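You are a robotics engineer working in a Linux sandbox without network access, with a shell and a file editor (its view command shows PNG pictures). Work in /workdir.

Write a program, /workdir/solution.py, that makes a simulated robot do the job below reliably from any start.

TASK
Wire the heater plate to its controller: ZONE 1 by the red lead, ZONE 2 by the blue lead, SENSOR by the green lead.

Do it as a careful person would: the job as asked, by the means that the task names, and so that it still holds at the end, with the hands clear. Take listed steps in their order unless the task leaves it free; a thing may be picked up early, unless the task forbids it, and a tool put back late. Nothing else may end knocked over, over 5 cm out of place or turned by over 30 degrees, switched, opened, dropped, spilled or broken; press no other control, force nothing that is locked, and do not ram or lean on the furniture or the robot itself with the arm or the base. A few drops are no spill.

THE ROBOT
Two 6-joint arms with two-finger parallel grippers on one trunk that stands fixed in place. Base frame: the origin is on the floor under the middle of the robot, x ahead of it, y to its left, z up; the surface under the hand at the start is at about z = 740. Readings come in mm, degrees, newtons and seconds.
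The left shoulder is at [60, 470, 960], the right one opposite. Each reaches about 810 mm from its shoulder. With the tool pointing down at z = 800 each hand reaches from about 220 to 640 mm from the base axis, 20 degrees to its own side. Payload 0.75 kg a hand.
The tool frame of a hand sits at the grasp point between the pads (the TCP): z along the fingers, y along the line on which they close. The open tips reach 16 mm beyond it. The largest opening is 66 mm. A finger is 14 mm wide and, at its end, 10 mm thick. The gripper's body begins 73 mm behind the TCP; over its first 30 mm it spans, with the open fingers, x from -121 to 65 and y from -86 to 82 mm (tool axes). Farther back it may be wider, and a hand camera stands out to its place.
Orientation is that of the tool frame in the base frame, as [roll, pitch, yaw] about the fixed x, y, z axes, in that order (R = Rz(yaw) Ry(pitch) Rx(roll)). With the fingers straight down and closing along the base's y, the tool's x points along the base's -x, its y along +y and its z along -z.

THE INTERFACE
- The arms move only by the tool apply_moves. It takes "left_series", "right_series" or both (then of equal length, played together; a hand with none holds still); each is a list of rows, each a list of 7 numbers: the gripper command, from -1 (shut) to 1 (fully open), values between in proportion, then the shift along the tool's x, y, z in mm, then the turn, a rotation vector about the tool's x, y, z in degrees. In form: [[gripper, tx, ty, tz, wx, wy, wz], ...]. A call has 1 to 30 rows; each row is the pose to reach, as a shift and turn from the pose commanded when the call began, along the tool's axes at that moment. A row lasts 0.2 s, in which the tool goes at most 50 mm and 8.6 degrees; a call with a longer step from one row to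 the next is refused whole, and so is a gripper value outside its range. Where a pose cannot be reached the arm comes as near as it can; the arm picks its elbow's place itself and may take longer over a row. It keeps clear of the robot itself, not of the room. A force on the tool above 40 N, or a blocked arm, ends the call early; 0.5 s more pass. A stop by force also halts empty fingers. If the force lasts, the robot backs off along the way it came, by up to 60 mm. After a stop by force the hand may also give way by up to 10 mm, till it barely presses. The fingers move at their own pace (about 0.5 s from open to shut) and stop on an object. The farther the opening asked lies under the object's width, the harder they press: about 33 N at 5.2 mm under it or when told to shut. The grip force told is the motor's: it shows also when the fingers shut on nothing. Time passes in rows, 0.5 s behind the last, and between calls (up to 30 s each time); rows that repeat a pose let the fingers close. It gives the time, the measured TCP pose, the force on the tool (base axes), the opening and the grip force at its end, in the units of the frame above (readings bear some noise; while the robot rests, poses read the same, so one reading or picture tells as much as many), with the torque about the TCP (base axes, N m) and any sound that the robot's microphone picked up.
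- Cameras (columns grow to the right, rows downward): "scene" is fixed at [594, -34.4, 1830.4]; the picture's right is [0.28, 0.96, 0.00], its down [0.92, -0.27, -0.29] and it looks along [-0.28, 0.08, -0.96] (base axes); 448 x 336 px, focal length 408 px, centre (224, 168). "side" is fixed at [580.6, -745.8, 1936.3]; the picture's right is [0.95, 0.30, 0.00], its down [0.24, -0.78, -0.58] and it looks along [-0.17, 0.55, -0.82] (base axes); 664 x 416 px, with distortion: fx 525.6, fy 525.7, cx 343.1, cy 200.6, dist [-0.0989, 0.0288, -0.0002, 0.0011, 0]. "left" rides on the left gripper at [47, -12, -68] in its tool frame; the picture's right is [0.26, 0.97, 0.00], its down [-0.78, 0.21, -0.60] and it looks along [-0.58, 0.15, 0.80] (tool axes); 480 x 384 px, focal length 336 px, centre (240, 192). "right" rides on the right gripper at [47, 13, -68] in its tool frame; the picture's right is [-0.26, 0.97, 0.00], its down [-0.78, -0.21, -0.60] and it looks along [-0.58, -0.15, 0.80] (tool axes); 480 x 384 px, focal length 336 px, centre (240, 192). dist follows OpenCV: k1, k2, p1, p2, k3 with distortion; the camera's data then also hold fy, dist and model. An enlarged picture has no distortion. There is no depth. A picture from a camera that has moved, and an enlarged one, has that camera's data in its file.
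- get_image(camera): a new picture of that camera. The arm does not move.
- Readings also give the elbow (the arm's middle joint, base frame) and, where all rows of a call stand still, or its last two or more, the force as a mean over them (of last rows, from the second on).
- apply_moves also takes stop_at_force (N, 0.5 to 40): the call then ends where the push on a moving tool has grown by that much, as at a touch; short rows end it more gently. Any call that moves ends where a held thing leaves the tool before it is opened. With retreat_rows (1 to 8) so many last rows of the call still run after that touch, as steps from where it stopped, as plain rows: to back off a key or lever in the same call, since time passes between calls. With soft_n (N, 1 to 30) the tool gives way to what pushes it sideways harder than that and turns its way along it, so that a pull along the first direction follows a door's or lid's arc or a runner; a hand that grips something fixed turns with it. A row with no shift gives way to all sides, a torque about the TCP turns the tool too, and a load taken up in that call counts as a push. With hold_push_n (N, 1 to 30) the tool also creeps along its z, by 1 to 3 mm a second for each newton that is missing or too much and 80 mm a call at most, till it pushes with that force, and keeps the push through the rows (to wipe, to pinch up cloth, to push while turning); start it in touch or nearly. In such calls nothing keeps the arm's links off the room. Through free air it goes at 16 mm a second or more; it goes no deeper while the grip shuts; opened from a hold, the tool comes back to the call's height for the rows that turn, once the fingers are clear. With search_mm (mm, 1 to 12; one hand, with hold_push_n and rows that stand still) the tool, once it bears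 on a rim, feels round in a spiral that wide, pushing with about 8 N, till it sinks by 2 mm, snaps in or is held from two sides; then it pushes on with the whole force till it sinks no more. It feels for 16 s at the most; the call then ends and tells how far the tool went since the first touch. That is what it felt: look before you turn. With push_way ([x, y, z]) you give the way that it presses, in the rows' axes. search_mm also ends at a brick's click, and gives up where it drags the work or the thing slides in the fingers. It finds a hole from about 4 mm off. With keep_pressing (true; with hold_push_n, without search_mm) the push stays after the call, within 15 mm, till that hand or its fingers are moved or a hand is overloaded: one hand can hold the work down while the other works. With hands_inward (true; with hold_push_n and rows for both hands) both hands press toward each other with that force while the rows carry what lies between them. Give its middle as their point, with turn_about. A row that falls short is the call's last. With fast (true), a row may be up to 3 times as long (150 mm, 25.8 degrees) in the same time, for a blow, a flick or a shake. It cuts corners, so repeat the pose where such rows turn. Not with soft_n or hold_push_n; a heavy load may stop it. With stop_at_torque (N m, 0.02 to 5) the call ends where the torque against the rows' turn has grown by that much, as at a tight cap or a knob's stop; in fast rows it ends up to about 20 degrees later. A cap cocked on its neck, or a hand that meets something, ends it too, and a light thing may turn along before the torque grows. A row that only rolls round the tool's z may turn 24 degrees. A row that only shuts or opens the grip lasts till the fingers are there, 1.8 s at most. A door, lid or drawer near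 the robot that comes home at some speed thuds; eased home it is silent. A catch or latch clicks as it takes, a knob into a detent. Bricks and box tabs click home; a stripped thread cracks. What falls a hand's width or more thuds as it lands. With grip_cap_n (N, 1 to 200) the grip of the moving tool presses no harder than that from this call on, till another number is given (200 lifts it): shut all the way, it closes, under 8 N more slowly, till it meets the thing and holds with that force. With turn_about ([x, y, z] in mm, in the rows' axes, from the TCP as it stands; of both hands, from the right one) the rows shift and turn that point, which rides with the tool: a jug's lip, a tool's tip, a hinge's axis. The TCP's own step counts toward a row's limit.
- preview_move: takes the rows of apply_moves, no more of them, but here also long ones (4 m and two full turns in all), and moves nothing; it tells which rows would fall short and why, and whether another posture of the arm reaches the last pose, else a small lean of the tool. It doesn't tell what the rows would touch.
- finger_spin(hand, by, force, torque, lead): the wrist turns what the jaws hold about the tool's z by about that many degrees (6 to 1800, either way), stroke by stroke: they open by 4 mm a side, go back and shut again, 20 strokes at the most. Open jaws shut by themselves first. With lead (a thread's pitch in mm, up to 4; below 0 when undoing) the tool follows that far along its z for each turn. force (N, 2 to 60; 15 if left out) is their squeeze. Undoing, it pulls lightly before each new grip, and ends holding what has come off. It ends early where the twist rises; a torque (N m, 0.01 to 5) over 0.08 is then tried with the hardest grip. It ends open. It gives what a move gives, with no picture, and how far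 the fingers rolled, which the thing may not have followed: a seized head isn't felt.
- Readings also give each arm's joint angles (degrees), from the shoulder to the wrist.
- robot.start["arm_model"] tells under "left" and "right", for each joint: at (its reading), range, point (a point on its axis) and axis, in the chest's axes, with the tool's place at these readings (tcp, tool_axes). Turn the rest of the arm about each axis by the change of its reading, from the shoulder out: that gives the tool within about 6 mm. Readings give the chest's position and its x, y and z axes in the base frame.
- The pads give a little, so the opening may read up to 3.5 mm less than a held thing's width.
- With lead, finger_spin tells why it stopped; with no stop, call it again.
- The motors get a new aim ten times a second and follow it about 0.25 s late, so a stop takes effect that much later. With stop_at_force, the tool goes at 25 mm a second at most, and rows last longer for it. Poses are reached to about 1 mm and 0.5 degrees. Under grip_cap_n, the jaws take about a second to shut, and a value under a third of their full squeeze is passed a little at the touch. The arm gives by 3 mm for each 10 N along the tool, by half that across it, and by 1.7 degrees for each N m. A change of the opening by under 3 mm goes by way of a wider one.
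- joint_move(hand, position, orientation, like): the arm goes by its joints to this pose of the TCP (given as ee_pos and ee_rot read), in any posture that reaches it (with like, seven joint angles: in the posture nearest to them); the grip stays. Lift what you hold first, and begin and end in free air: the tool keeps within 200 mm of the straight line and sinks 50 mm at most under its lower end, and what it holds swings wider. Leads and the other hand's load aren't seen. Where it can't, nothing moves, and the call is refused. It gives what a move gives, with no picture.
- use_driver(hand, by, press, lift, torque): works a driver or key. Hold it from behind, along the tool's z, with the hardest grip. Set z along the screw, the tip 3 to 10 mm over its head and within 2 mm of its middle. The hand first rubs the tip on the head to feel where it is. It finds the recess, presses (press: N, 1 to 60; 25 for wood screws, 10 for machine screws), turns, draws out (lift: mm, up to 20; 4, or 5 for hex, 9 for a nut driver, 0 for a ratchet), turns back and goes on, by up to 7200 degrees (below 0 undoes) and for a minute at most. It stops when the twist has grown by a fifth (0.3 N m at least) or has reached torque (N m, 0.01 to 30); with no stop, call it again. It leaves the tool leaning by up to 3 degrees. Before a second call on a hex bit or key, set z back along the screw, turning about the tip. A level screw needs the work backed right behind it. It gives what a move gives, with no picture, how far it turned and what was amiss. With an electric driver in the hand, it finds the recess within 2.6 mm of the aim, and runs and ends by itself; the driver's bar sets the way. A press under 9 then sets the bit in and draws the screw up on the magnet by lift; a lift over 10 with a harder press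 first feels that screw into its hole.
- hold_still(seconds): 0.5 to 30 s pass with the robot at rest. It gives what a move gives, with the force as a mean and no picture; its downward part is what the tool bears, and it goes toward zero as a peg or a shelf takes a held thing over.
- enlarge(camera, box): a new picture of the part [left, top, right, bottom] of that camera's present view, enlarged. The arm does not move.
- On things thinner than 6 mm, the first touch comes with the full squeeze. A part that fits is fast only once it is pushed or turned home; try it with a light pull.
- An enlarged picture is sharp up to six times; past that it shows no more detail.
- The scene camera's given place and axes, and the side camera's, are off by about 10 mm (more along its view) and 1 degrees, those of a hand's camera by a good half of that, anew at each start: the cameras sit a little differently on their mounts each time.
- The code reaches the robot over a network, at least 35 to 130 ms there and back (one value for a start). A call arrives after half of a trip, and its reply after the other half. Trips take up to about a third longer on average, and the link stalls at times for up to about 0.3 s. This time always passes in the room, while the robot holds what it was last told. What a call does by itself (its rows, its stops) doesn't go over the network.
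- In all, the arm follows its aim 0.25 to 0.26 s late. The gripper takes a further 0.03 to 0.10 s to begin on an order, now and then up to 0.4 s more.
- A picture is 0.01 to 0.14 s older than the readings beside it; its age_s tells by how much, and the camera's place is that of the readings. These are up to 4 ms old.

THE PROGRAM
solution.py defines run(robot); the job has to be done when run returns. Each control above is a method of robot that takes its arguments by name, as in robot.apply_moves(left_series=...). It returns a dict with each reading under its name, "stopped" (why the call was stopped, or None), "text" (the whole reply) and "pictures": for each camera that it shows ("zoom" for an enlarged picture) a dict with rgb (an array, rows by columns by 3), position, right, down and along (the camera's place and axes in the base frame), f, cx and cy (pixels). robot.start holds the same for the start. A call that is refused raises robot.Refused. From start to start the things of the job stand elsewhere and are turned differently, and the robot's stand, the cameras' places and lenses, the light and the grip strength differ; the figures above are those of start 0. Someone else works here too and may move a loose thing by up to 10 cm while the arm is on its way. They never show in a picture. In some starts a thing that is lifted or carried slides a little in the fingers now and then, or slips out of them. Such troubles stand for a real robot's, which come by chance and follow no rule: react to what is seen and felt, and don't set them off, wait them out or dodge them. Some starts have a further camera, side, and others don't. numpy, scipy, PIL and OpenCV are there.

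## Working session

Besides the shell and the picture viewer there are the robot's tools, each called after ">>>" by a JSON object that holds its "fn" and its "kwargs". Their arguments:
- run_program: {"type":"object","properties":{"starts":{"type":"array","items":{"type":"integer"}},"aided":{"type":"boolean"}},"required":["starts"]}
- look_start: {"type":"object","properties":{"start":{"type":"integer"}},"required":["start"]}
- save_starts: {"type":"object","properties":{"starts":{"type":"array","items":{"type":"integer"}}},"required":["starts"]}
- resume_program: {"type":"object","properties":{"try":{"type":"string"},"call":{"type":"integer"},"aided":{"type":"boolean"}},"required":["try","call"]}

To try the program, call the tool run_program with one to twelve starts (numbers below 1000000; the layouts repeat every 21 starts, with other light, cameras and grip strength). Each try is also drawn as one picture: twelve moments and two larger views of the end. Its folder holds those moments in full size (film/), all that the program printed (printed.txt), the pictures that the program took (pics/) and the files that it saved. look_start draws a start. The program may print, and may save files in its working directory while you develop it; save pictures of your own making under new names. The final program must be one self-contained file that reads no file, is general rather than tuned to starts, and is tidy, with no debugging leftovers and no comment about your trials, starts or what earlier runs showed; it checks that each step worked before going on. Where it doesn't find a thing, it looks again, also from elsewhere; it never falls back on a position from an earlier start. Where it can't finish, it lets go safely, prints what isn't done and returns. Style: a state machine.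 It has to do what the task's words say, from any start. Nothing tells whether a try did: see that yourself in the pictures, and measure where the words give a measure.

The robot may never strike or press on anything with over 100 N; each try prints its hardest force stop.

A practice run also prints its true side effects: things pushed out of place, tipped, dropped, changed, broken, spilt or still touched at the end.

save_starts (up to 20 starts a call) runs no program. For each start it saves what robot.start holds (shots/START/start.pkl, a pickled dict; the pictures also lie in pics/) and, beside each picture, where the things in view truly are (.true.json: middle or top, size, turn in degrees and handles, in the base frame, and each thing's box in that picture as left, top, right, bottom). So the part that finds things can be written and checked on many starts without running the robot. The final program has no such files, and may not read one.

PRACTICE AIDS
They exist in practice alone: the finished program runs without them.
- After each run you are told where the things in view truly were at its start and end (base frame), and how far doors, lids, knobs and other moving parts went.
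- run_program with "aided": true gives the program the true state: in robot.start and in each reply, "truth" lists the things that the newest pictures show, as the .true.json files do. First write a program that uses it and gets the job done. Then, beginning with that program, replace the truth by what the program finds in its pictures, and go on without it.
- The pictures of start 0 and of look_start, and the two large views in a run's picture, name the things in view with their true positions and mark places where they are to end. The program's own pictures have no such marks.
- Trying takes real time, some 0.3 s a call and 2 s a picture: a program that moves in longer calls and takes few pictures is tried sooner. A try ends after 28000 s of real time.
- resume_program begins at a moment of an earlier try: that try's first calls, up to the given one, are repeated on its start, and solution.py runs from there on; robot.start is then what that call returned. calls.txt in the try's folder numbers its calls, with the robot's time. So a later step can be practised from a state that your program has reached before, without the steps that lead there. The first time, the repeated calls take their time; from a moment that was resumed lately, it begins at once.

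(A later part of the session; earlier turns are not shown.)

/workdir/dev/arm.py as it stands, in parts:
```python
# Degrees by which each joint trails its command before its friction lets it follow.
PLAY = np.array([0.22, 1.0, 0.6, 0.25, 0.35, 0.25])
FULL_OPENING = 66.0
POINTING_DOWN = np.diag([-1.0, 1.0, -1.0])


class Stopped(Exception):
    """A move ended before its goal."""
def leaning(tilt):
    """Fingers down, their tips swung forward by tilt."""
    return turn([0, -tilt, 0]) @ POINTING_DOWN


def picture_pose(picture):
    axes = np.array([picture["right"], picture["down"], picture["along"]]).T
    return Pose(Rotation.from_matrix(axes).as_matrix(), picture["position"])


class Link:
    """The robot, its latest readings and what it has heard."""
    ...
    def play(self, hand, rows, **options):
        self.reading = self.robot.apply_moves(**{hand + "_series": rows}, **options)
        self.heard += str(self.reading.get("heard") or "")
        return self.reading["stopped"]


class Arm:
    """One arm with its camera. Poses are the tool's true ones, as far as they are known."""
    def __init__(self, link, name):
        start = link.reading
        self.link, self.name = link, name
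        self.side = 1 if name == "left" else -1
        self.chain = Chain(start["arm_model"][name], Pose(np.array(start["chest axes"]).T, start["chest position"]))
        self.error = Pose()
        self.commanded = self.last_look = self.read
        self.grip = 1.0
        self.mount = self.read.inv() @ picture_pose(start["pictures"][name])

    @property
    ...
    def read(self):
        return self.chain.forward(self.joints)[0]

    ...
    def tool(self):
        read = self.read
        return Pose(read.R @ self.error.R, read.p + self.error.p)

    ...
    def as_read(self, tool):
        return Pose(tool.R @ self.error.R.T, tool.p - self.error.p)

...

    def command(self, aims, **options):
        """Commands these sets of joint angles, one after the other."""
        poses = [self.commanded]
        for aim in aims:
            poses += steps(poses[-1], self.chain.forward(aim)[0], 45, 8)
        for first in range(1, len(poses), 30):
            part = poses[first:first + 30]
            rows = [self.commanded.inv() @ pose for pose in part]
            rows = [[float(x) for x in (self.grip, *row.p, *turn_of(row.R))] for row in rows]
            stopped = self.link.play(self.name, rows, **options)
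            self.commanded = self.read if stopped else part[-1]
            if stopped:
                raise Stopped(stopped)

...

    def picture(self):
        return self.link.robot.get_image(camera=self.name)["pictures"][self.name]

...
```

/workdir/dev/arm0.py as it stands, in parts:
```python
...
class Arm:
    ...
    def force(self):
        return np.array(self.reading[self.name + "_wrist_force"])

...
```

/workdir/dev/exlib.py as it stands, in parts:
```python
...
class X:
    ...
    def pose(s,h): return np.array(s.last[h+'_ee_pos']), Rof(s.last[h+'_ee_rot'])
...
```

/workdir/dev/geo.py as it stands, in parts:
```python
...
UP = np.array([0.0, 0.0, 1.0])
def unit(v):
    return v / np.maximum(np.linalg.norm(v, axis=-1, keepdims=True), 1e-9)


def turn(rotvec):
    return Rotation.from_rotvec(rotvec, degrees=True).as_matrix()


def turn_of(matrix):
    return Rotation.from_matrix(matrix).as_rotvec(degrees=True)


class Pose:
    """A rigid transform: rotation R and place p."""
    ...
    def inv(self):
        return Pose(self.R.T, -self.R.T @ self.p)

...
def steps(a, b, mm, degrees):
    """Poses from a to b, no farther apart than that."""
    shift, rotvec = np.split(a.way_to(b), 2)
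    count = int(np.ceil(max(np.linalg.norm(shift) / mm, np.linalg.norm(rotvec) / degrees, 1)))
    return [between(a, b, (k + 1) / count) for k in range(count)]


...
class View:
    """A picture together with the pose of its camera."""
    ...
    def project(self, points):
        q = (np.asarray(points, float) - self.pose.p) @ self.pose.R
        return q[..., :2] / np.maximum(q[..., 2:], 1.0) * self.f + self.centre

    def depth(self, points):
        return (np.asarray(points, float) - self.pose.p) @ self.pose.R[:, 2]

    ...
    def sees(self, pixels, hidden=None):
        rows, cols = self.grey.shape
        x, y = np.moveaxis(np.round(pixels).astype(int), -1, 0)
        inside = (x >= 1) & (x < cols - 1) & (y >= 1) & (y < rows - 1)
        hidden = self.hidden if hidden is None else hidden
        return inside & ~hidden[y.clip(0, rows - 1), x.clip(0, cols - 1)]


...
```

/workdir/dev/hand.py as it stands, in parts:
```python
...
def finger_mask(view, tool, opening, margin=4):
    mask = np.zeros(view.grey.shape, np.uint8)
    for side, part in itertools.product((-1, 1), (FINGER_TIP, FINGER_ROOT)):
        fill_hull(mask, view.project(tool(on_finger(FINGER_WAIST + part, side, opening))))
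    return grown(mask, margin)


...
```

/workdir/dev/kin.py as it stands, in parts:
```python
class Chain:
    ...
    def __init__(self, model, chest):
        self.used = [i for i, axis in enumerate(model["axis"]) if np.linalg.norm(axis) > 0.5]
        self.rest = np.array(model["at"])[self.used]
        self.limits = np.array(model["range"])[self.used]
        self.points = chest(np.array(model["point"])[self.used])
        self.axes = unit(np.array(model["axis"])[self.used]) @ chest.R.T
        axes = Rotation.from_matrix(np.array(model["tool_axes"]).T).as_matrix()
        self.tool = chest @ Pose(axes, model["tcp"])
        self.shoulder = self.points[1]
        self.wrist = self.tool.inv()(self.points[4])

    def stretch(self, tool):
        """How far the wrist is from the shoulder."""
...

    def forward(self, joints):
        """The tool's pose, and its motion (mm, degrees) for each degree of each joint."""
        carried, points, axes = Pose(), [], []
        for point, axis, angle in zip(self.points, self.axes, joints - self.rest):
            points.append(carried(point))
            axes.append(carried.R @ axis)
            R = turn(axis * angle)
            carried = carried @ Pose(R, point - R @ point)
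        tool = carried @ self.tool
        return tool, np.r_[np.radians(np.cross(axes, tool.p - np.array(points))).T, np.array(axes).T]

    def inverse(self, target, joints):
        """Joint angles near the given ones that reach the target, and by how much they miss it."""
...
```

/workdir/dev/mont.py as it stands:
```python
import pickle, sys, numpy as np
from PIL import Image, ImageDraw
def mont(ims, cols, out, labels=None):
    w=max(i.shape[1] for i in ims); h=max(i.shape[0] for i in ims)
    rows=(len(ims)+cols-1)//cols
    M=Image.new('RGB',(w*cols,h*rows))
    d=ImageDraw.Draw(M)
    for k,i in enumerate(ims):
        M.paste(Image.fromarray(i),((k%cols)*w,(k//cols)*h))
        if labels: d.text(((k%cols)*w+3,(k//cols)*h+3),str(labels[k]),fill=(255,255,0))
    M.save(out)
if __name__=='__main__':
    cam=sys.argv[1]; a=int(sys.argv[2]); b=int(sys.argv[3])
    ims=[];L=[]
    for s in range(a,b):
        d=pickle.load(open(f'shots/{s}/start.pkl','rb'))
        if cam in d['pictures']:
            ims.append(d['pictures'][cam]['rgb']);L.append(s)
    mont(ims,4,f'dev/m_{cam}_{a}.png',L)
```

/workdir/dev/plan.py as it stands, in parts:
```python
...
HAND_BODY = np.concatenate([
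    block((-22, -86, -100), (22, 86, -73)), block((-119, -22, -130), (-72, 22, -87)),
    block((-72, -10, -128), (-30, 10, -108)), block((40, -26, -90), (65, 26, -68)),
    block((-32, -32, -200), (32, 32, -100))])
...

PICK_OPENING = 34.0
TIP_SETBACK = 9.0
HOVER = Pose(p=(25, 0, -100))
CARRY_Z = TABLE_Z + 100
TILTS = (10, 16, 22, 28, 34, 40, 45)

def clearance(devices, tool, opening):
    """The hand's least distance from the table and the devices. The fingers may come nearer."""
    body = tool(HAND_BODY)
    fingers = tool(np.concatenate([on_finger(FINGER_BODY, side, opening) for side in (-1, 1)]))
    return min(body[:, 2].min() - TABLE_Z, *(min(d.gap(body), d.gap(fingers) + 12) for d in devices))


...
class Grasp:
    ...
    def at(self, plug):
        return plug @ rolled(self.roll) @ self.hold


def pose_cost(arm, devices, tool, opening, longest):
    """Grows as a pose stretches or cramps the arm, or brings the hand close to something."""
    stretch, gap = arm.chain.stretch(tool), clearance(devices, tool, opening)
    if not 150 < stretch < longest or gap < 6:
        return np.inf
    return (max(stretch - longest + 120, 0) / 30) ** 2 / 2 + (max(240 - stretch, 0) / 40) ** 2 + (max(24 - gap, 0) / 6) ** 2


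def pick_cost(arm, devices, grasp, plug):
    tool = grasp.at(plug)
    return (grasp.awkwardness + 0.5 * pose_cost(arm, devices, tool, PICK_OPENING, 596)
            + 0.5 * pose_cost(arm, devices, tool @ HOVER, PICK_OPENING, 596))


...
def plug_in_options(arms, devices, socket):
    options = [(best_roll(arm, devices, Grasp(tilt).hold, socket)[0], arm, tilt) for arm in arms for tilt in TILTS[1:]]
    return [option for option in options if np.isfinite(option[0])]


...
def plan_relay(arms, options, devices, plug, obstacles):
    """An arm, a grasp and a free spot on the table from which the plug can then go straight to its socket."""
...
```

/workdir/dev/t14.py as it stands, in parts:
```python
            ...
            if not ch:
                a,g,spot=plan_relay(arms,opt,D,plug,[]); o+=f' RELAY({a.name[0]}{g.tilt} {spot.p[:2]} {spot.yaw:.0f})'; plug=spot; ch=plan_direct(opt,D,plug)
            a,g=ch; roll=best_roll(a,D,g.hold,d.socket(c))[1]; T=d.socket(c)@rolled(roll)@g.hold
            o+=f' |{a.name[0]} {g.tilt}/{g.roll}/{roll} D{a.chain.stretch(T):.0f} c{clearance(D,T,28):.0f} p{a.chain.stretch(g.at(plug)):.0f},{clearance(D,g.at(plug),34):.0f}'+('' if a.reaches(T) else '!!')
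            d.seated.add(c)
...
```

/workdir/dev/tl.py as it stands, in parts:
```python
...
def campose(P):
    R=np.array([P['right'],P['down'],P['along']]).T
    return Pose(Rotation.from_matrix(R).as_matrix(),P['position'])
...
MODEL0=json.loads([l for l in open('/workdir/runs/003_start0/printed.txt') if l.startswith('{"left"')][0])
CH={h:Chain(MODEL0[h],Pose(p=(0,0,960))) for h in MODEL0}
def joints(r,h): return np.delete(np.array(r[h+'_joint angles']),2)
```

View /workdir/dev/v.png

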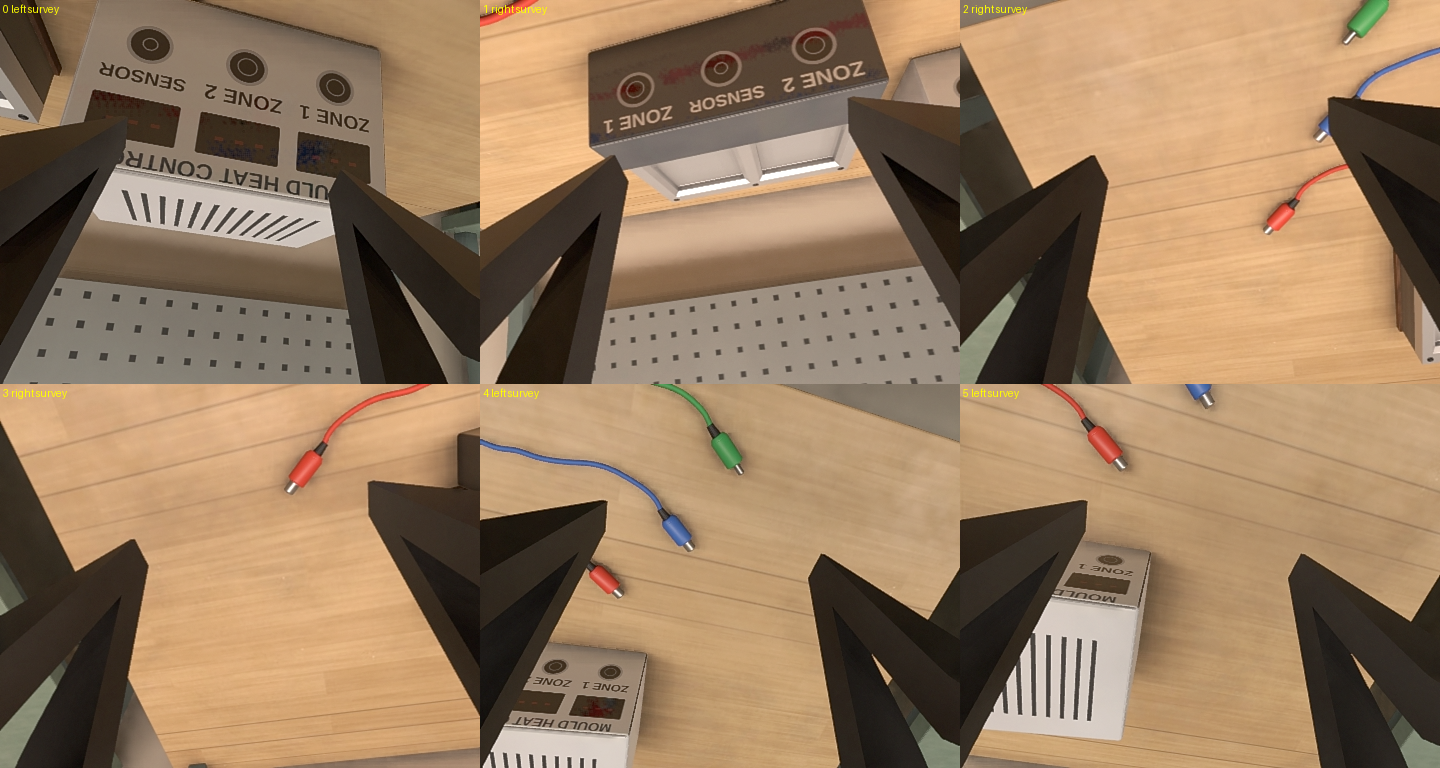

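```bash
cd /workdir/dev; cat > t19.py <<'EOF'
from tl import *
ims=[];L=[]
lay=pickle.load(open('lay.pkl','rb'))
for s in range(21):
    best=None
    for ss in (s,s+21):
        try: d=pickle.load(open(f'../shots/{ss}/start.pkl','rb'))
        except: continue
        cam='side' if 'side' in d['pictures'] else 'scene'
        if best is None or (cam=='side' and best[1]!='side'): best=(d,cam)
    d,cam=best; P=d['pictures'][cam]; v=View(P,campose(P))
    y,x=np.meshgrid(np.arange(480,-480,-2.0),np.arange(680,200,-2.0))
    px=v.project(np.stack([x,y,0*x+748],-1)).astype(np.float32)
    ims.append(cv2.remap(P['rgb'],px,None,cv2.INTER_CUBIC)); L.append(s)
    print(s,' '.join('%s%s(%d,%d,%d)'%(c[0],h[0],*lay[s]['plugs'][c,h][0][:2],lay[s]['plugs'][c,h][1]) for c in ('red','blue','green') for h in ('left','right')))
mont(ims,4,'v.png',L)
EOF
python3 t19.py
```

```text
0 rl(541,400,43) rr(483,-167,-56) bl(352,358,49) br(345,-212,-51) gl(446,196,42) gr(366,-367,-58)
1 rl(603,313,40) rr(514,-249,-59) bl(410,320,43) br(343,-245,-57) gl(280,247,51) gr(292,-323,-49)
2 rl(462,268,53) rr(489,-301,-46) bl(386,335,50) br(387,-235,-50) gl(295,365,51) gr(300,-204,-49)
3 rl(463,395,53) rr(490,-173,-46) bl(469,292,42) br(393,-271,-58) gl(270,312,56) gr(330,-255,-43)
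4 rl(456,297,51) rr(468,-272,-49) bl(447,375,58) br(524,-189,-42) gl(309,310,50) gr(309,-260,-50)
5 rl(294,499,62) rr(416,-57,-38) bl(477,276,43) br(406,-288,-57) gl(328,397,46) gr(288,-170,-53)
6 rl(465,454,49) rr(458,-116,-51) bl(453,312,43) br(384,-252,-57) gl(330,405,46) gr(298,-163,-53)
7 rl(461,327,55) rr(507,-240,-45) bl(322,439,52) br(316,-126,-46) gl(300,306,62) gr(354,-259,-42)
8 rl(589,329,40) rr(489,-231,-59) bl(382,307,53) br(413,-261,-46) gl(320,158,63) gr(425,-402,-39)
9 rl(460,230,59) rr(545,-331,-40) bl(386,235,50) br(387,-335,-50) gl(277,257,51) gr(289,-312,-49)
10 rl(464,198,56) rr(525,-369,-43) bl(383,389,46) br(348,-178,-53) gl(292,214,53) gr(328,-353,-46)
11 rl(474,414,48) rr(455,-155,-52) bl(437,335,50) br(437,-235,-50) gl(356,380,50) gr(352,-189,-50)
12 rl(541,503,46) rr(504,-65,-53) bl(483,427,58) br(558,-137,-42) gl(350,380,50) gr(350,-190,-50)
13 rl(441,434,45) rr(391,-134,-55) bl(296,470,53) br(325,-98,-46) gl(304,390,48) gr(291,-178,-51)
14 rl(344,460,61) rr(454,-99,-39) bl(387,385,50) br(387,-185,-50) gl(318,384,46) gr(277,-183,-53)
15 rl(552,358,50) rr(551,-212,-50) bl(437,285,50) br(437,-285,-50) gl(333,312,51) gr(343,-258,-49)
16 rl(421,286,53) rr(452,-282,-46) bl(490,147,53) br(517,-422,-46) gl(352,233,45) gr(306,-334,-55)
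17 rl(354,462,59) rr(451,-99,-40) bl(442,215,59) br(535,-346,-40) gl(375,353,43) gr(306,-211,-57)
18 rl(458,401,40) rr(374,-162,-59) bl(451,212,49) br(442,-357,-51) gl(310,270,46) gr(274,-298,-53)
19 rl(392,439,55) rr(445,-128,-45) bl(387,335,50) br(387,-235,-50) gl(282,366,49) gr(269,-203,-51)
20 rl(432,359,46) rr(388,-208,-53) bl(474,257,45) br(427,-311,-55) gl(288,293,50) gr(288,-276,-50)
```

View /workdir/dev/v.png

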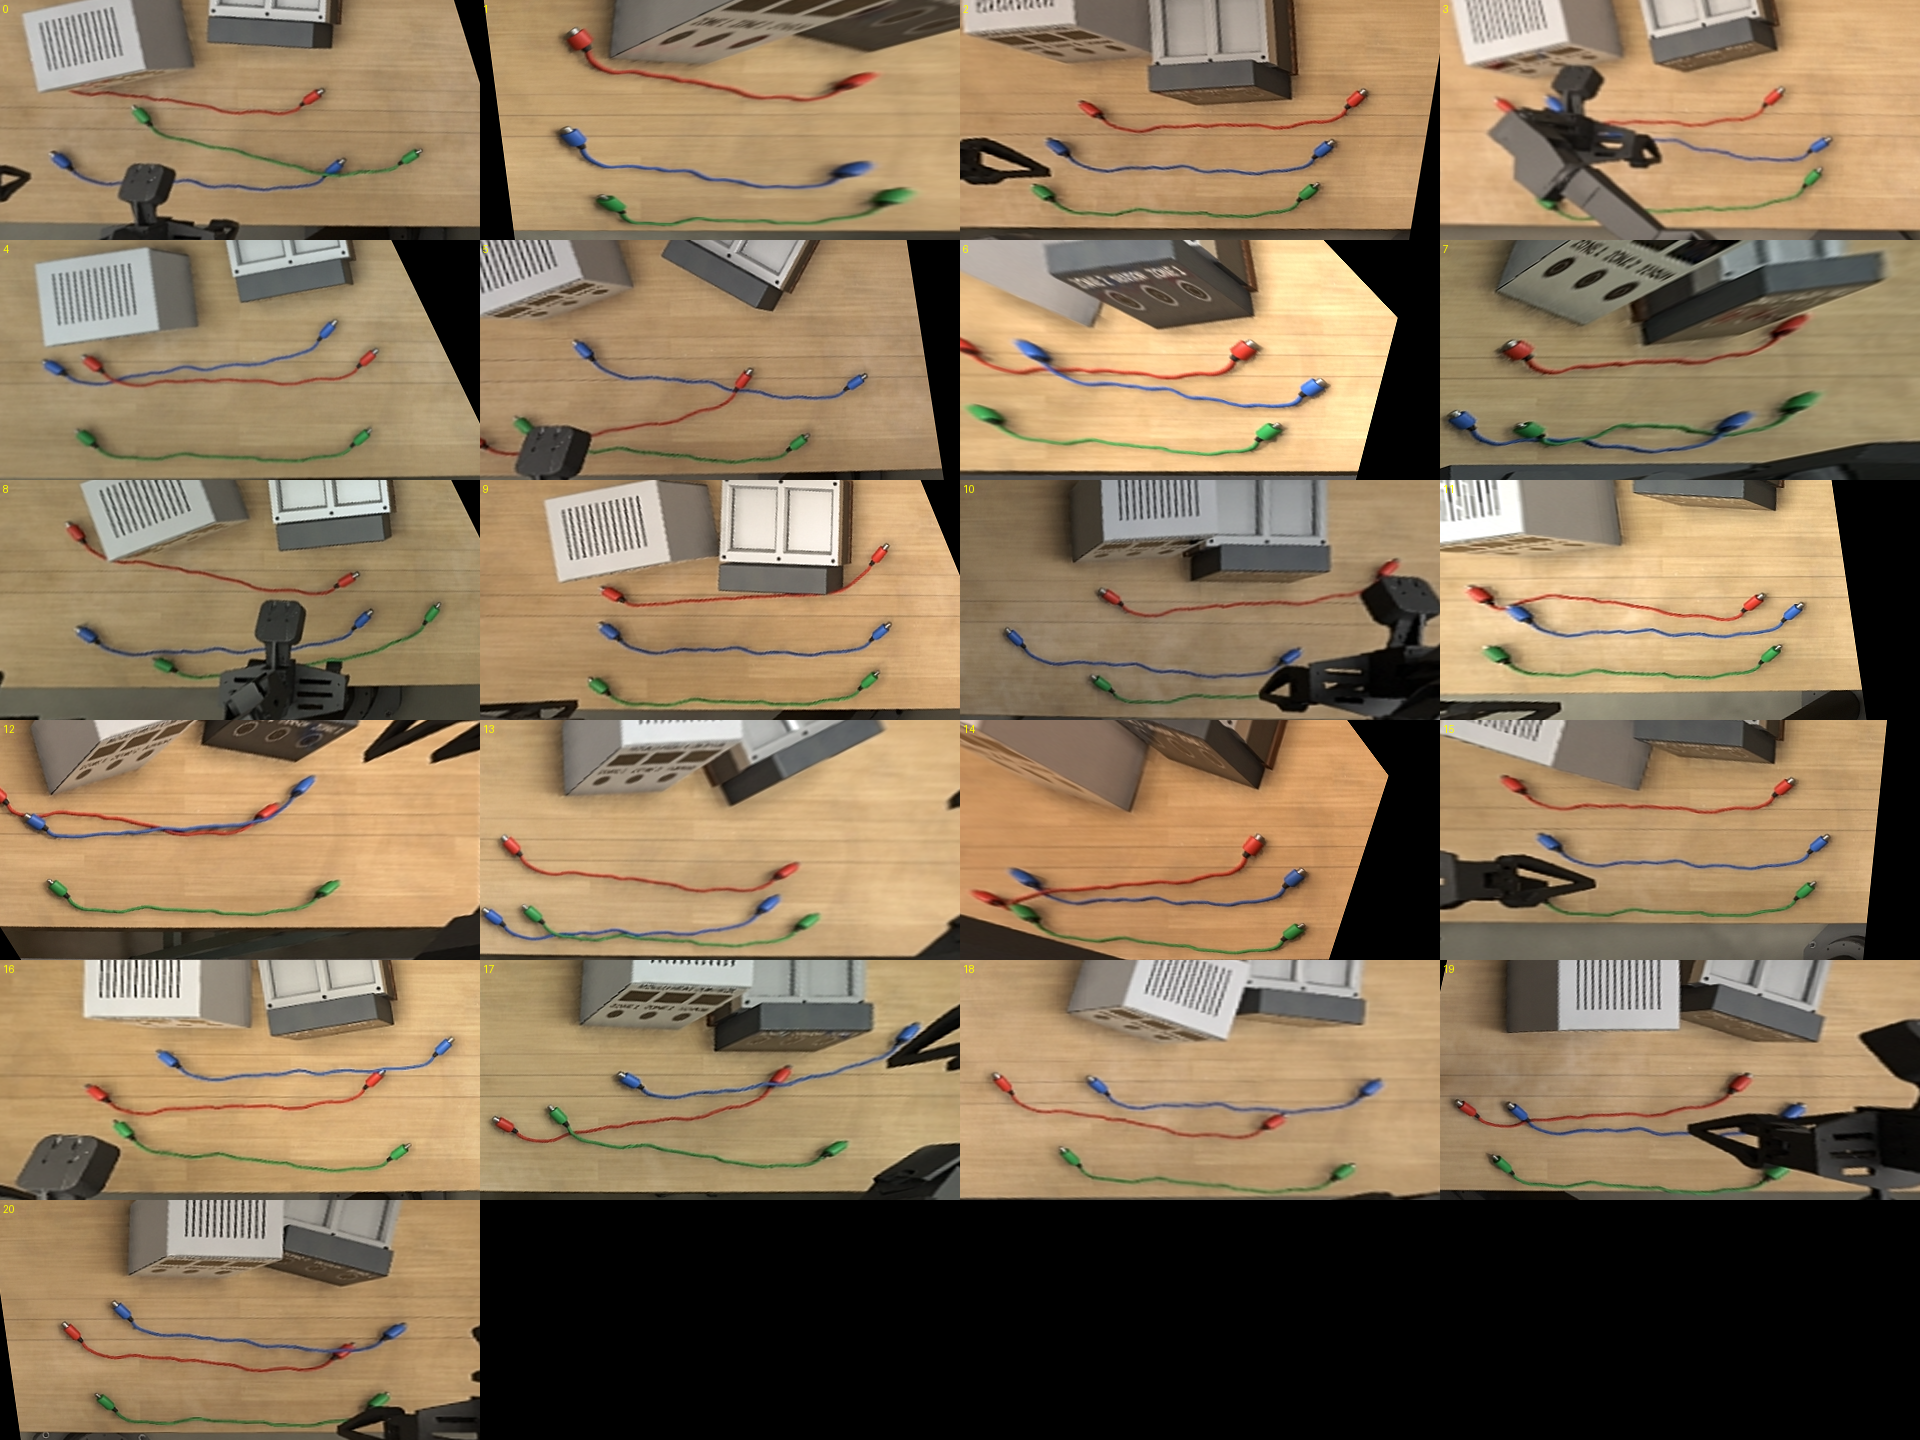

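```bash
cd /workdir/dev; python3 - <<'EOF'
import re
s=open('kin.py').read()
s=s.replace('''        self.wrist = self.tool.inv()(self.points[4])
''','''        self.wrist = self.tool.inv()(self.points[4])
        self.upper_arm, self.forearm = np.linalg.norm(np.diff(self.points[[1, 2, 4]], axis=0), axis=1)
''')
s=s.replace('''    def forward(self, joints):''','''    def wrist_angles(self, tool):
        """By how many degrees the wrist is bent, and the forearm rolled, with the elbow up."""
        along, stretch = unit(tool(self.wrist) - self.shoulder), self.stretch(tool)
        under = unit(along * along[2] - UP)
        dip = np.arccos(np.clip((stretch ** 2 + self.forearm ** 2 - self.upper_arm ** 2) / (2 * stretch * self.forearm), -1, 1))
        a, b, aside = np.array([along, under, np.cross(along, under)]) @ tool.R[:, 2]
        ahead, inward = a * np.cos(dip) + b * np.sin(dip), b * np.cos(dip) - a * np.sin(dip)
        return np.degrees([np.arccos(np.clip(ahead, -1, 1)), np.arctan2(abs(aside), inward)])

    def forward(self, joints):''')
open('kin.py','w').write(s)
EOF
cat > t20.py <<'EOF'
from tl import *
for f in ('arm','world','plan'): exec(compile(open(f'{f}.py').read(),f,'exec'))
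class RB: pass
r=RB(); r.start=pickle.load(open('/workdir/shots/0/start.pkl','rb')); r.start['arm_model']=MODEL0; link=Link(r); arm=Arm(link,'left')
T=Pose(turn([0,0,51])@leaning(28),(285,353,750)); print(arm.chain.wrist_angles(T), arm.chain.inverse(T,arm.chain.rest))
G=np.array([(x,y,749) for x in range(250,680,15) for y in range(-40,600,15)],float)
W=np.where((G[:,0]<560)&(G[:,1]<480)&(G[:,1]>40),1,0.25)
cands=[];cov=[]
for x,y,z,lean,yaw in itertools.product(range(240,520,40),range(60,520,60),(1040,1090),(-10,-20,-30),(0,)):
    T=Pose(turn([0,0,yaw])@leaning(lean),(x,y,z))
    b,ro=arm.chain.wrist_angles(T)
    if arm.chain.stretch(T)>570 or b>115 or T(HAND_BODY)[:,0].min()<190: continue
    v=View(r.start['pictures']['left'],T@arm.mount); v.hidden=finger_mask(v,T,66)
    ok=np.all([v.sees(v.project(G+d)) for d in ((0,0,0),(35,0,0),(-35,0,0),(0,35,0),(0,-35,0))],0)&(v.depth(G)<560)&(-unit(G-v.pose.p)[:,2]>0.72)
    cands.append((x,y,z,lean,int(b),int(arm.chain.stretch(T)))); cov.append(ok)
cov=np.array(cov); left=W.copy()
best=max(((W*(cov[i]|cov[j])).sum(),i,j) for i in range(len(cov)) for j in range(i))
print('pair',best[0]/W.sum(),cands[best[1]],cands[best[2]])
for k in range(7):
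    i=(cov*left).sum(1).argmax() if k>1 else best[1+k]; left=left*np.where(cov[i],0.1,1); print(cands[i],(cov[i]*W).sum()/W.sum(),1-W[left==W].sum()/W.sum())
EOF
python3 t20.py; python3 - <<'EOF'
import pickle,numpy as np
lay=pickle.load(open('/workdir/dev/lay.pkl','rb'))
def sock(d,k): 
    p,y=d[:2]; y=np.radians(y); return np.array(p[:2])+k*63*np.array([-np.sin(y),np.cos(y)])-44*np.array([np.cos(y),np.sin(y)])
for s,l in lay.items():
    C,H=l['heat controller'],l['heater plate']
    print(s,np.round(C[0][:2]),round(C[1]),np.round(H[0][:2]),round(H[1]),[int(np.linalg.norm(sock(C,a)-sock(H,b))) for a,b in ((1,-1),(0,1),(-1,0))])
EOF
```

```text
[34.22 55.38] (array([ 48.7 ,  22.37, 141.61, -55.33,  34.18, 151.01]), np.float64(0.001568967223635995))
pair 0.9268054651919323 (320, 360, 1090, -20, 111, 469) (280, 120, 1090, -20, 112, 553)
(320, 360, 1090, -20, 111, 469) 0.4983734547820429 0.498373454782043
(280, 120, 1090, -20, 112, 553) 0.5728692257644763 0.9268054651919323
(320, 120, 1090, -10, 109, 562) 0.5527000650618087 0.9466493168510085
(320, 420, 1090, -20, 112, 459) 0.39817826935588807 0.9661678594664932
(280, 60, 1040, -20, 108, 567) 0.41021470396877036 0.9860117111255693
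(360, 420, 1090, -10, 104, 470) 0.28952504879635654 0.9899154196486663
(240, 60, 1040, -30, 109, 556) 0.27260897852960314 0.9941444372153546
0 [510. 183.] 12 [579. -91.] -3 [395, 212, 209]
1 [555. 129.] -4 [ 594. -200.] -13 [447, 266, 263]
2 [559. 221.] 5 [473. -52.] 4 [405, 228, 228]
3 [535. 246.] 13 [553. -71.] 14 [442, 256, 256]
4 [506. 180.] 8 [ 587. -135.] 11 [452, 264, 264]
5 [558. 265.] 19 [590. -14.] -30 [356, 199, 182]
6 [537. 304.] -24 [511. -15.] 8 [465, 283, 285]
7 [546. 255.] -22 [480. -59.] 6 [464, 283, 281]
8 [568.  71.] 20 [ 557. -210.] 6 [393, 209, 215]
9 [511. 103.] 10 [ 468. -144.] -2 [364, 179, 184]
10 [532. 162.] 3 [489. -77.] 0 [364, 179, 179]
11 [552. 229.] 7 [638. -85.] -2 [441, 259, 256]
12 [563. 285.] 17 [622. -30.] -10 [421, 242, 237]
13 [540. 213.] 3 [ 559. -110.] 26 [463, 283, 278]
14 [546. 273.] -17 [597.   2.] -19 [389, 221, 220]
15 [562. 199.] -17 [597. -77.] -4 [409, 226, 231]
16 [545.  78.] 0 [ 540. -210.] 12 [421, 236, 234]
17 [541. 199.] -3 [493. -70.] 0 [400, 213, 213]
18 [564. 160.] -19 [ 567. -145.] -7 [436, 251, 255]
19 [535. 244.] 0 [546. -65.] -17 [419, 237, 233]
20 [533. 131.] -2 [ 538. -108.] -15 [352, 168, 165]
```

```bash
cd /workdir/dev; python3 - <<'EOF'
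s=open('arm.py').read()
s=s.replace('''PLAY = np.array([0.22, 1.0, 0.6, 0.25, 0.35, 0.25])
''','''PLAY = np.array([0.22, 1.0, 0.6, 0.25, 0.35, 0.25])
# Degrees by which each joint gives for each N m.
GIVE = np.array([0.33, 0.22, 0.14, 0.8, 0.33, 0.5])
''')
s=s.replace('''        self.commanded = self.last_look = self.read
        self.grip = 1.0
''','''        self.commanded = self.last_look = self.read
        self.lead = np.zeros(6)
        self.grip = 1.0
''')
a=s.index('    def command(self'); b=s.index('    def picture(self)')
s=s[:a]+'''    def command(self, aims):
        """Commands these sets of joint angles, one after the other."""
        poses = [self.commanded]
        for aim in aims:
            poses += steps(poses[-1], self.chain.forward(aim)[0], 45, 8)
        for first in range(1, len(poses), 30):
            part = poses[first:first + 30]
            rows = [self.commanded.inv() @ pose for pose in part]
            rows = [[float(x) for x in (self.grip, *row.p, *turn_of(row.R))] for row in rows]
            stopped = self.link.play(self.name, rows)
            self.commanded = part[-1]
            if stopped:
                self.commanded, self.lead = self.read, np.zeros(6)
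                raise Stopped(stopped)

    def move(self, *goals, pace=30.0, way=None):
        """Goes through the goals in straight lines, leading each joint by its play.

        With way, the last goal is reached so that the arm is ready to go on in that direction.
        """
        joints, last, aims = self.joints, self.read, []
        self.commanded = self.chain.forward(joints + self.lead)[0]
        for goal in map(self.as_read, goals):
            for pose in steps(last, goal, pace, 6):
                ahead = self.chain.inverse(pose, joints)[0]
                self.lead = np.where(np.abs(ahead - joints) > 0.03, np.sign(ahead - joints) * PLAY, self.lead)
                joints = ahead
                aims.append(joints + self.lead)
            last = goal
        if way is not None:
            self.lead = np.sign(np.linalg.solve(self.chain.forward(joints)[1], np.r_[way, 0, 0, 0])) * PLAY
            aims[-1:] = [joints + self.lead * share for share in (-1.8, -1.8, -1.8, -0.5, 0.3, 0.75, 1)]
        self.command(aims)

    def press(self, goal, force):
        """Goes on to a near goal, and bears on what it meets there with that force."""
        joints = self.chain.inverse(self.as_read(goal), self.joints)[0]
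        torques = np.degrees(self.chain.forward(joints)[1][:3].T @ force) / 1000
        self.command([joints + self.lead + GIVE * torques])

    def relax(self):
        self.lead = np.zeros(6)
        self.command([self.joints])

    def set_opening(self, width):
        grip = float(np.clip(2 * width / FULL_OPENING - 1, -1, 1))
        if grip != self.grip:
            self.grip = grip
            if self.link.play(self.name, [[grip, 0, 0, 0, 0, 0, 0]]):
                self.commanded, self.lead = self.read, np.zeros(6)

'''+s[b:]
s=s.replace('''        self.mount = self.read.inv() @ picture_pose(start["pictures"][name])
''','''        self.open_pictures = [start["pictures"][name]]
        self.mount = self.read.inv() @ picture_pose(self.open_pictures[0])
''')
open('arm.py','w').write(s)

s=open('plan.py').read()
a=s.index('def pose_cost'); b=s.index('def pick_cost')
s=s[:a]+'''def pose_cost(arm, devices, tool, opening, longest):
    """Grows as a pose stretches the arm, straightens its wrist or brings the hand close to something."""
    stretch, gap = arm.chain.stretch(tool), clearance(devices, tool, opening)
    bend, roll = arm.chain.wrist_angles(tool)
    margins = np.array([longest - stretch, gap - 6, bend - 9, 110 - roll, tool(HAND_BODY)[:, 0].min() - TRUNK_X])
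    if margins.min() < 0:
        return np.inf
    return np.sum((np.maximum([120, 18, 14, 50, 25] - margins, 0) / [42, 6, 7, 28, 12]) ** 2)


'''+s[b:]
s=s.replace('''PICK_OPENING = 34.0
''','''TRUNK_X = 186.0
PICK_OPENING = 34.0
''')
s=s.replace("TILTS = (10, 16, 22, 28, 34, 40, 45)","TILTS = (4, 10, 16, 22, 28, 34, 40, 45)").replace("for tilt in TILTS[1:]]","for tilt in TILTS[2:]]")
open('plan.py','w').write(s)
EOF
python3 - <<'EOF'
s=open('/workdir/dev/t14.py').read()
s=s.replace("o+=f' |{a.name[0]} {g.tilt}/{g.roll}/{roll} D{a.chain.stretch(T):.0f} c{clearance(D,T,28):.0f} p{a.chain.stretch(g.at(plug)):.0f},{clearance(D,g.at(plug),34):.0f}'","o+=f' |{a.name[0]} {g.tilt}/{g.roll}/{roll} D{a.chain.stretch(T):.0f} c{clearance(D,T,28):.0f} w{a.chain.wrist_angles(T)[0]:.0f},{a.chain.wrist_angles(g.at(plug))[0]:.0f}'")
s=s.replace("a,g,spot=plan_relay(arms,opt,D,plug,[]);","ch=plan_relay(arms,opt,D,plug,[])\n                if not ch: o+=' NORELAY'; continue\n                a,g,spot=ch;")
open('/workdir/dev/t14.py','w').write(s)
EOF
python3 t14.py
```

```text
 0  |l 22/-12/0 D424 c21 w35,21 |r 28/0/14 D488 c21 w24,69 |l 22/0/-7 D454 c21 w33,32 |r 22/0/28 D555 c21 w31,49 |l 28/0/-14 D475 c21 w29,53 |r 28/0/21 D515 c21 w23,40 1s
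 1  RELAY(l4 [410. 240.] 35) |l 28/0/-7 D462 c21 w23,42 |r 28/0/7 D458 c21 w27,62 |l 34/0/-7 D480 c21 w24,42 |r 22/0/28 D512 c21 w22,47 RELAY(l28 [410. 200.] 35) |l 34/0/-14 D506 c21 w24,50 RELAY(r10 [ 410. -240.] -35) |r 28/0/14 D486 c21 w26,42 5s
 2  |l 28/0/0 D430 c21 w26,52 |r 22/0/7 D462 c21 w31,44 |l 28/0/0 D467 c21 w33,40 |r 34/0/21 D498 c21 w22,55 |l 16/12/-14 D508 c15 w38,40 |r 16/-12/14 D503 c18 w37,58 1s
 3  |l 40/0/7 D385 c21 w34,46 |r 28/0/14 D490 c21 w23,62 |l 28/0/0 D442 c21 w34,42 |r 34/0/14 D530 c21 w25,56 RELAY(l28 [370. 240.] 35) |l 22/0/-14 D468 c21 w27,38 |r 22/-12/21 D522 c21 w33,54 2s
 4  |l 40/0/7 D396 c21 w36,54 |r 34/0/0 D480 c21 w22,52 |l 28/-12/0 D453 c21 w37,31 |r 34/0/14 D515 c21 w22,60 |l 22/12/-14 D478 c21 w30,49 |r 22/-12/21 D515 c21 w33,55 1s
 5  |l 22/12/0 D430 c21 w34,34 |r 22/12/35 D504 c21 w20,50 |l 28/0/0 D462 c21 w38,45 NORELAY |l 22/12/-14 D487 c21 w31,39 RELAY(r10 [ 410. -160.] -35) |r 28/0/35 D568 c17 w34,52 5s
 6  |l 28/0/-7 D411 c21 w23,30 |r 28/12/14 D485 c21 w24,57 |l 28/0/-14 D400 c21 w24,40 |r 34/0/21 D542 c21 w26,57 |l 22/12/0 D412 c21 w23,39 |r 16/-12/21 D540 c16 w39,64 1s
 7  |l 22/0/0 D442 c21 w27,44 |r 16/12/7 D478 c20 w38,33 |l 22/12/0 D441 c21 w27,37 |r 22/-12/21 D512 c21 w28,71 |l 22/12/0 D448 c21 w28,53 |r 22/0/14 D486 c21 w29,39 1s
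 8  |l 28/0/-21 D477 c21 w25,45 |r 28/12/0 D433 c21 w22,49 |l 34/0/-21 D529 c21 w35,49 |r 28/0/7 D477 c21 w26,46 |l 34/12/-28 D568 c16 w36,82 |r 28/0/0 D458 c21 w27,28 1s
 9  |l 40/-12/0 D442 c21 w39,59 RELAY(r4 [ 370. -240.] -35) |r 22/0/0 D412 c21 w31,38 |l 28/0/-14 D478 c21 w29,51 |r 28/0/7 D475 c21 w34,40 RELAY(l28 [370. 240.] 35) |l 22/0/-14 D540 c21 w42,38 RELAY(r10 [ 370. -240.] -35) |r 22/0/0 D457 c21 w39,38 7s
10  |l 34/0/0 D420 c21 w26,67 |r 28/0/0 D457 c21 w35,39 |l 28/0/-7 D461 c21 w28,32 |r 22/0/21 D512 c21 w28,54 |l 16/12/-14 D517 c15 w40,57 |r 22/-12/14 D482 c21 w30,44 1s
11  |l 28/0/0 D419 c21 w26,34 |r 28/0/21 D528 c21 w26,66 |l 28/0/0 D458 c21 w33,41 |r 40/0/28 D572 c21 w23,60 |l 22/0/-14 D484 c21 w29,30 |r 28/0/28 D552 c21 w26,55 1s
12  |l 22/-12/0 D425 c21 w32,15 |r 22/12/35 D524 c21 w20,68 |l 34/0/0 D439 c21 w32,43 RELAY(r28 [410. -80.] -35) |l 34/0/-28 D567 c21 w25,30 |l 22/0/-14 D478 c21 w28,30 |r 34/-12/28 D566 c21 w28,72 2s
13  |l 28/0/0 D416 c21 w24,29 |r 28/0/0 D495 c21 w28,67 |l 16/12/-7 D472 c15 w37,32 |r 22/-12/14 D528 c21 w38,77 |l 16/12/-14 D494 c15 w36,38 RELAY(r10 [ 410. -160.] -35) |r 28/0/7 D500 c21 w27,51 2s
14  |l 22/0/0 D432 c21 w25,27 |r 28/0/28 D530 c21 w26,65 |l 22/0/0 D434 c21 w26,31 NORELAY |l 22/12/0 D445 c21 w29,40 RELAY(r28 [ 410. -200.] -35) |r 34/0/35 D568 c21 w29,50 4s
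15  |l 34/-12/14 D438 c21 w22,35 |r 34/12/14 D498 c21 w23,52 |l 28/0/0 D462 c21 w24,47 |r 40/0/28 D552 c21 w22,55 |l 28/12/-7 D473 c21 w24,53 |r 22/0/28 D538 c21 w28,42 1s
16  |l 28/0/-7 D483 c21 w30,48 |r 28/0/-7 D427 c21 w23,46 |l 34/-12/-14 D497 c21 w25,61 |r 28/0/0 D465 c21 w28,35 |l 34/12/-21 D528 c21 w25,63 |r 16/-12/7 D472 c20 w37,45 1s
17  |l 22/0/0 D443 c21 w30,27 |r 28/12/0 D465 c21 w36,50 |l 28/0/0 D455 c21 w29,61 |r 34/0/21 D501 c21 w23,41 |l 28/0/-7 D478 c21 w28,34 |r 22/-12/14 D490 c21 w31,63 1s
18  |l 28/0/0 D470 c21 w24,30 |r 28/0/7 D461 c21 w27,65 |l 28/0/-7 D477 c21 w24,56 |r 34/0/21 D509 c21 w22,43 |l 16/12/-14 D527 c15 w44,50 RELAY(r28 [ 410. -240.] -35) |r 28/0/14 D489 c21 w26,42 2s
19  |l 28/0/7 D407 c21 w26,32 |r 28/0/14 D483 c21 w32,65 |l 28/0/0 D427 c21 w25,39 |r 34/0/28 D556 c19 w33,55 RELAY(l28 [370. 240.] 35) |l 22/0/-7 D466 c21 w30,38 RELAY(r28 [ 410. -240.] -35) |r 28/0/28 D502 c21 w21,42 5s
20  |l 28/0/0 D455 c21 w30,36 |r 28/0/7 D465 c21 w34,56 |l 34/0/-7 D465 c21 w25,51 |r 34/0/28 D514 c19 w24,50 RELAY(l10 [410. 240.] 35) |l 28/0/-14 D505 c21 w28,42 RELAY(r10 [ 410. -240.] -35) |r 28/0/21 D481 c21 w24,42 5s
```

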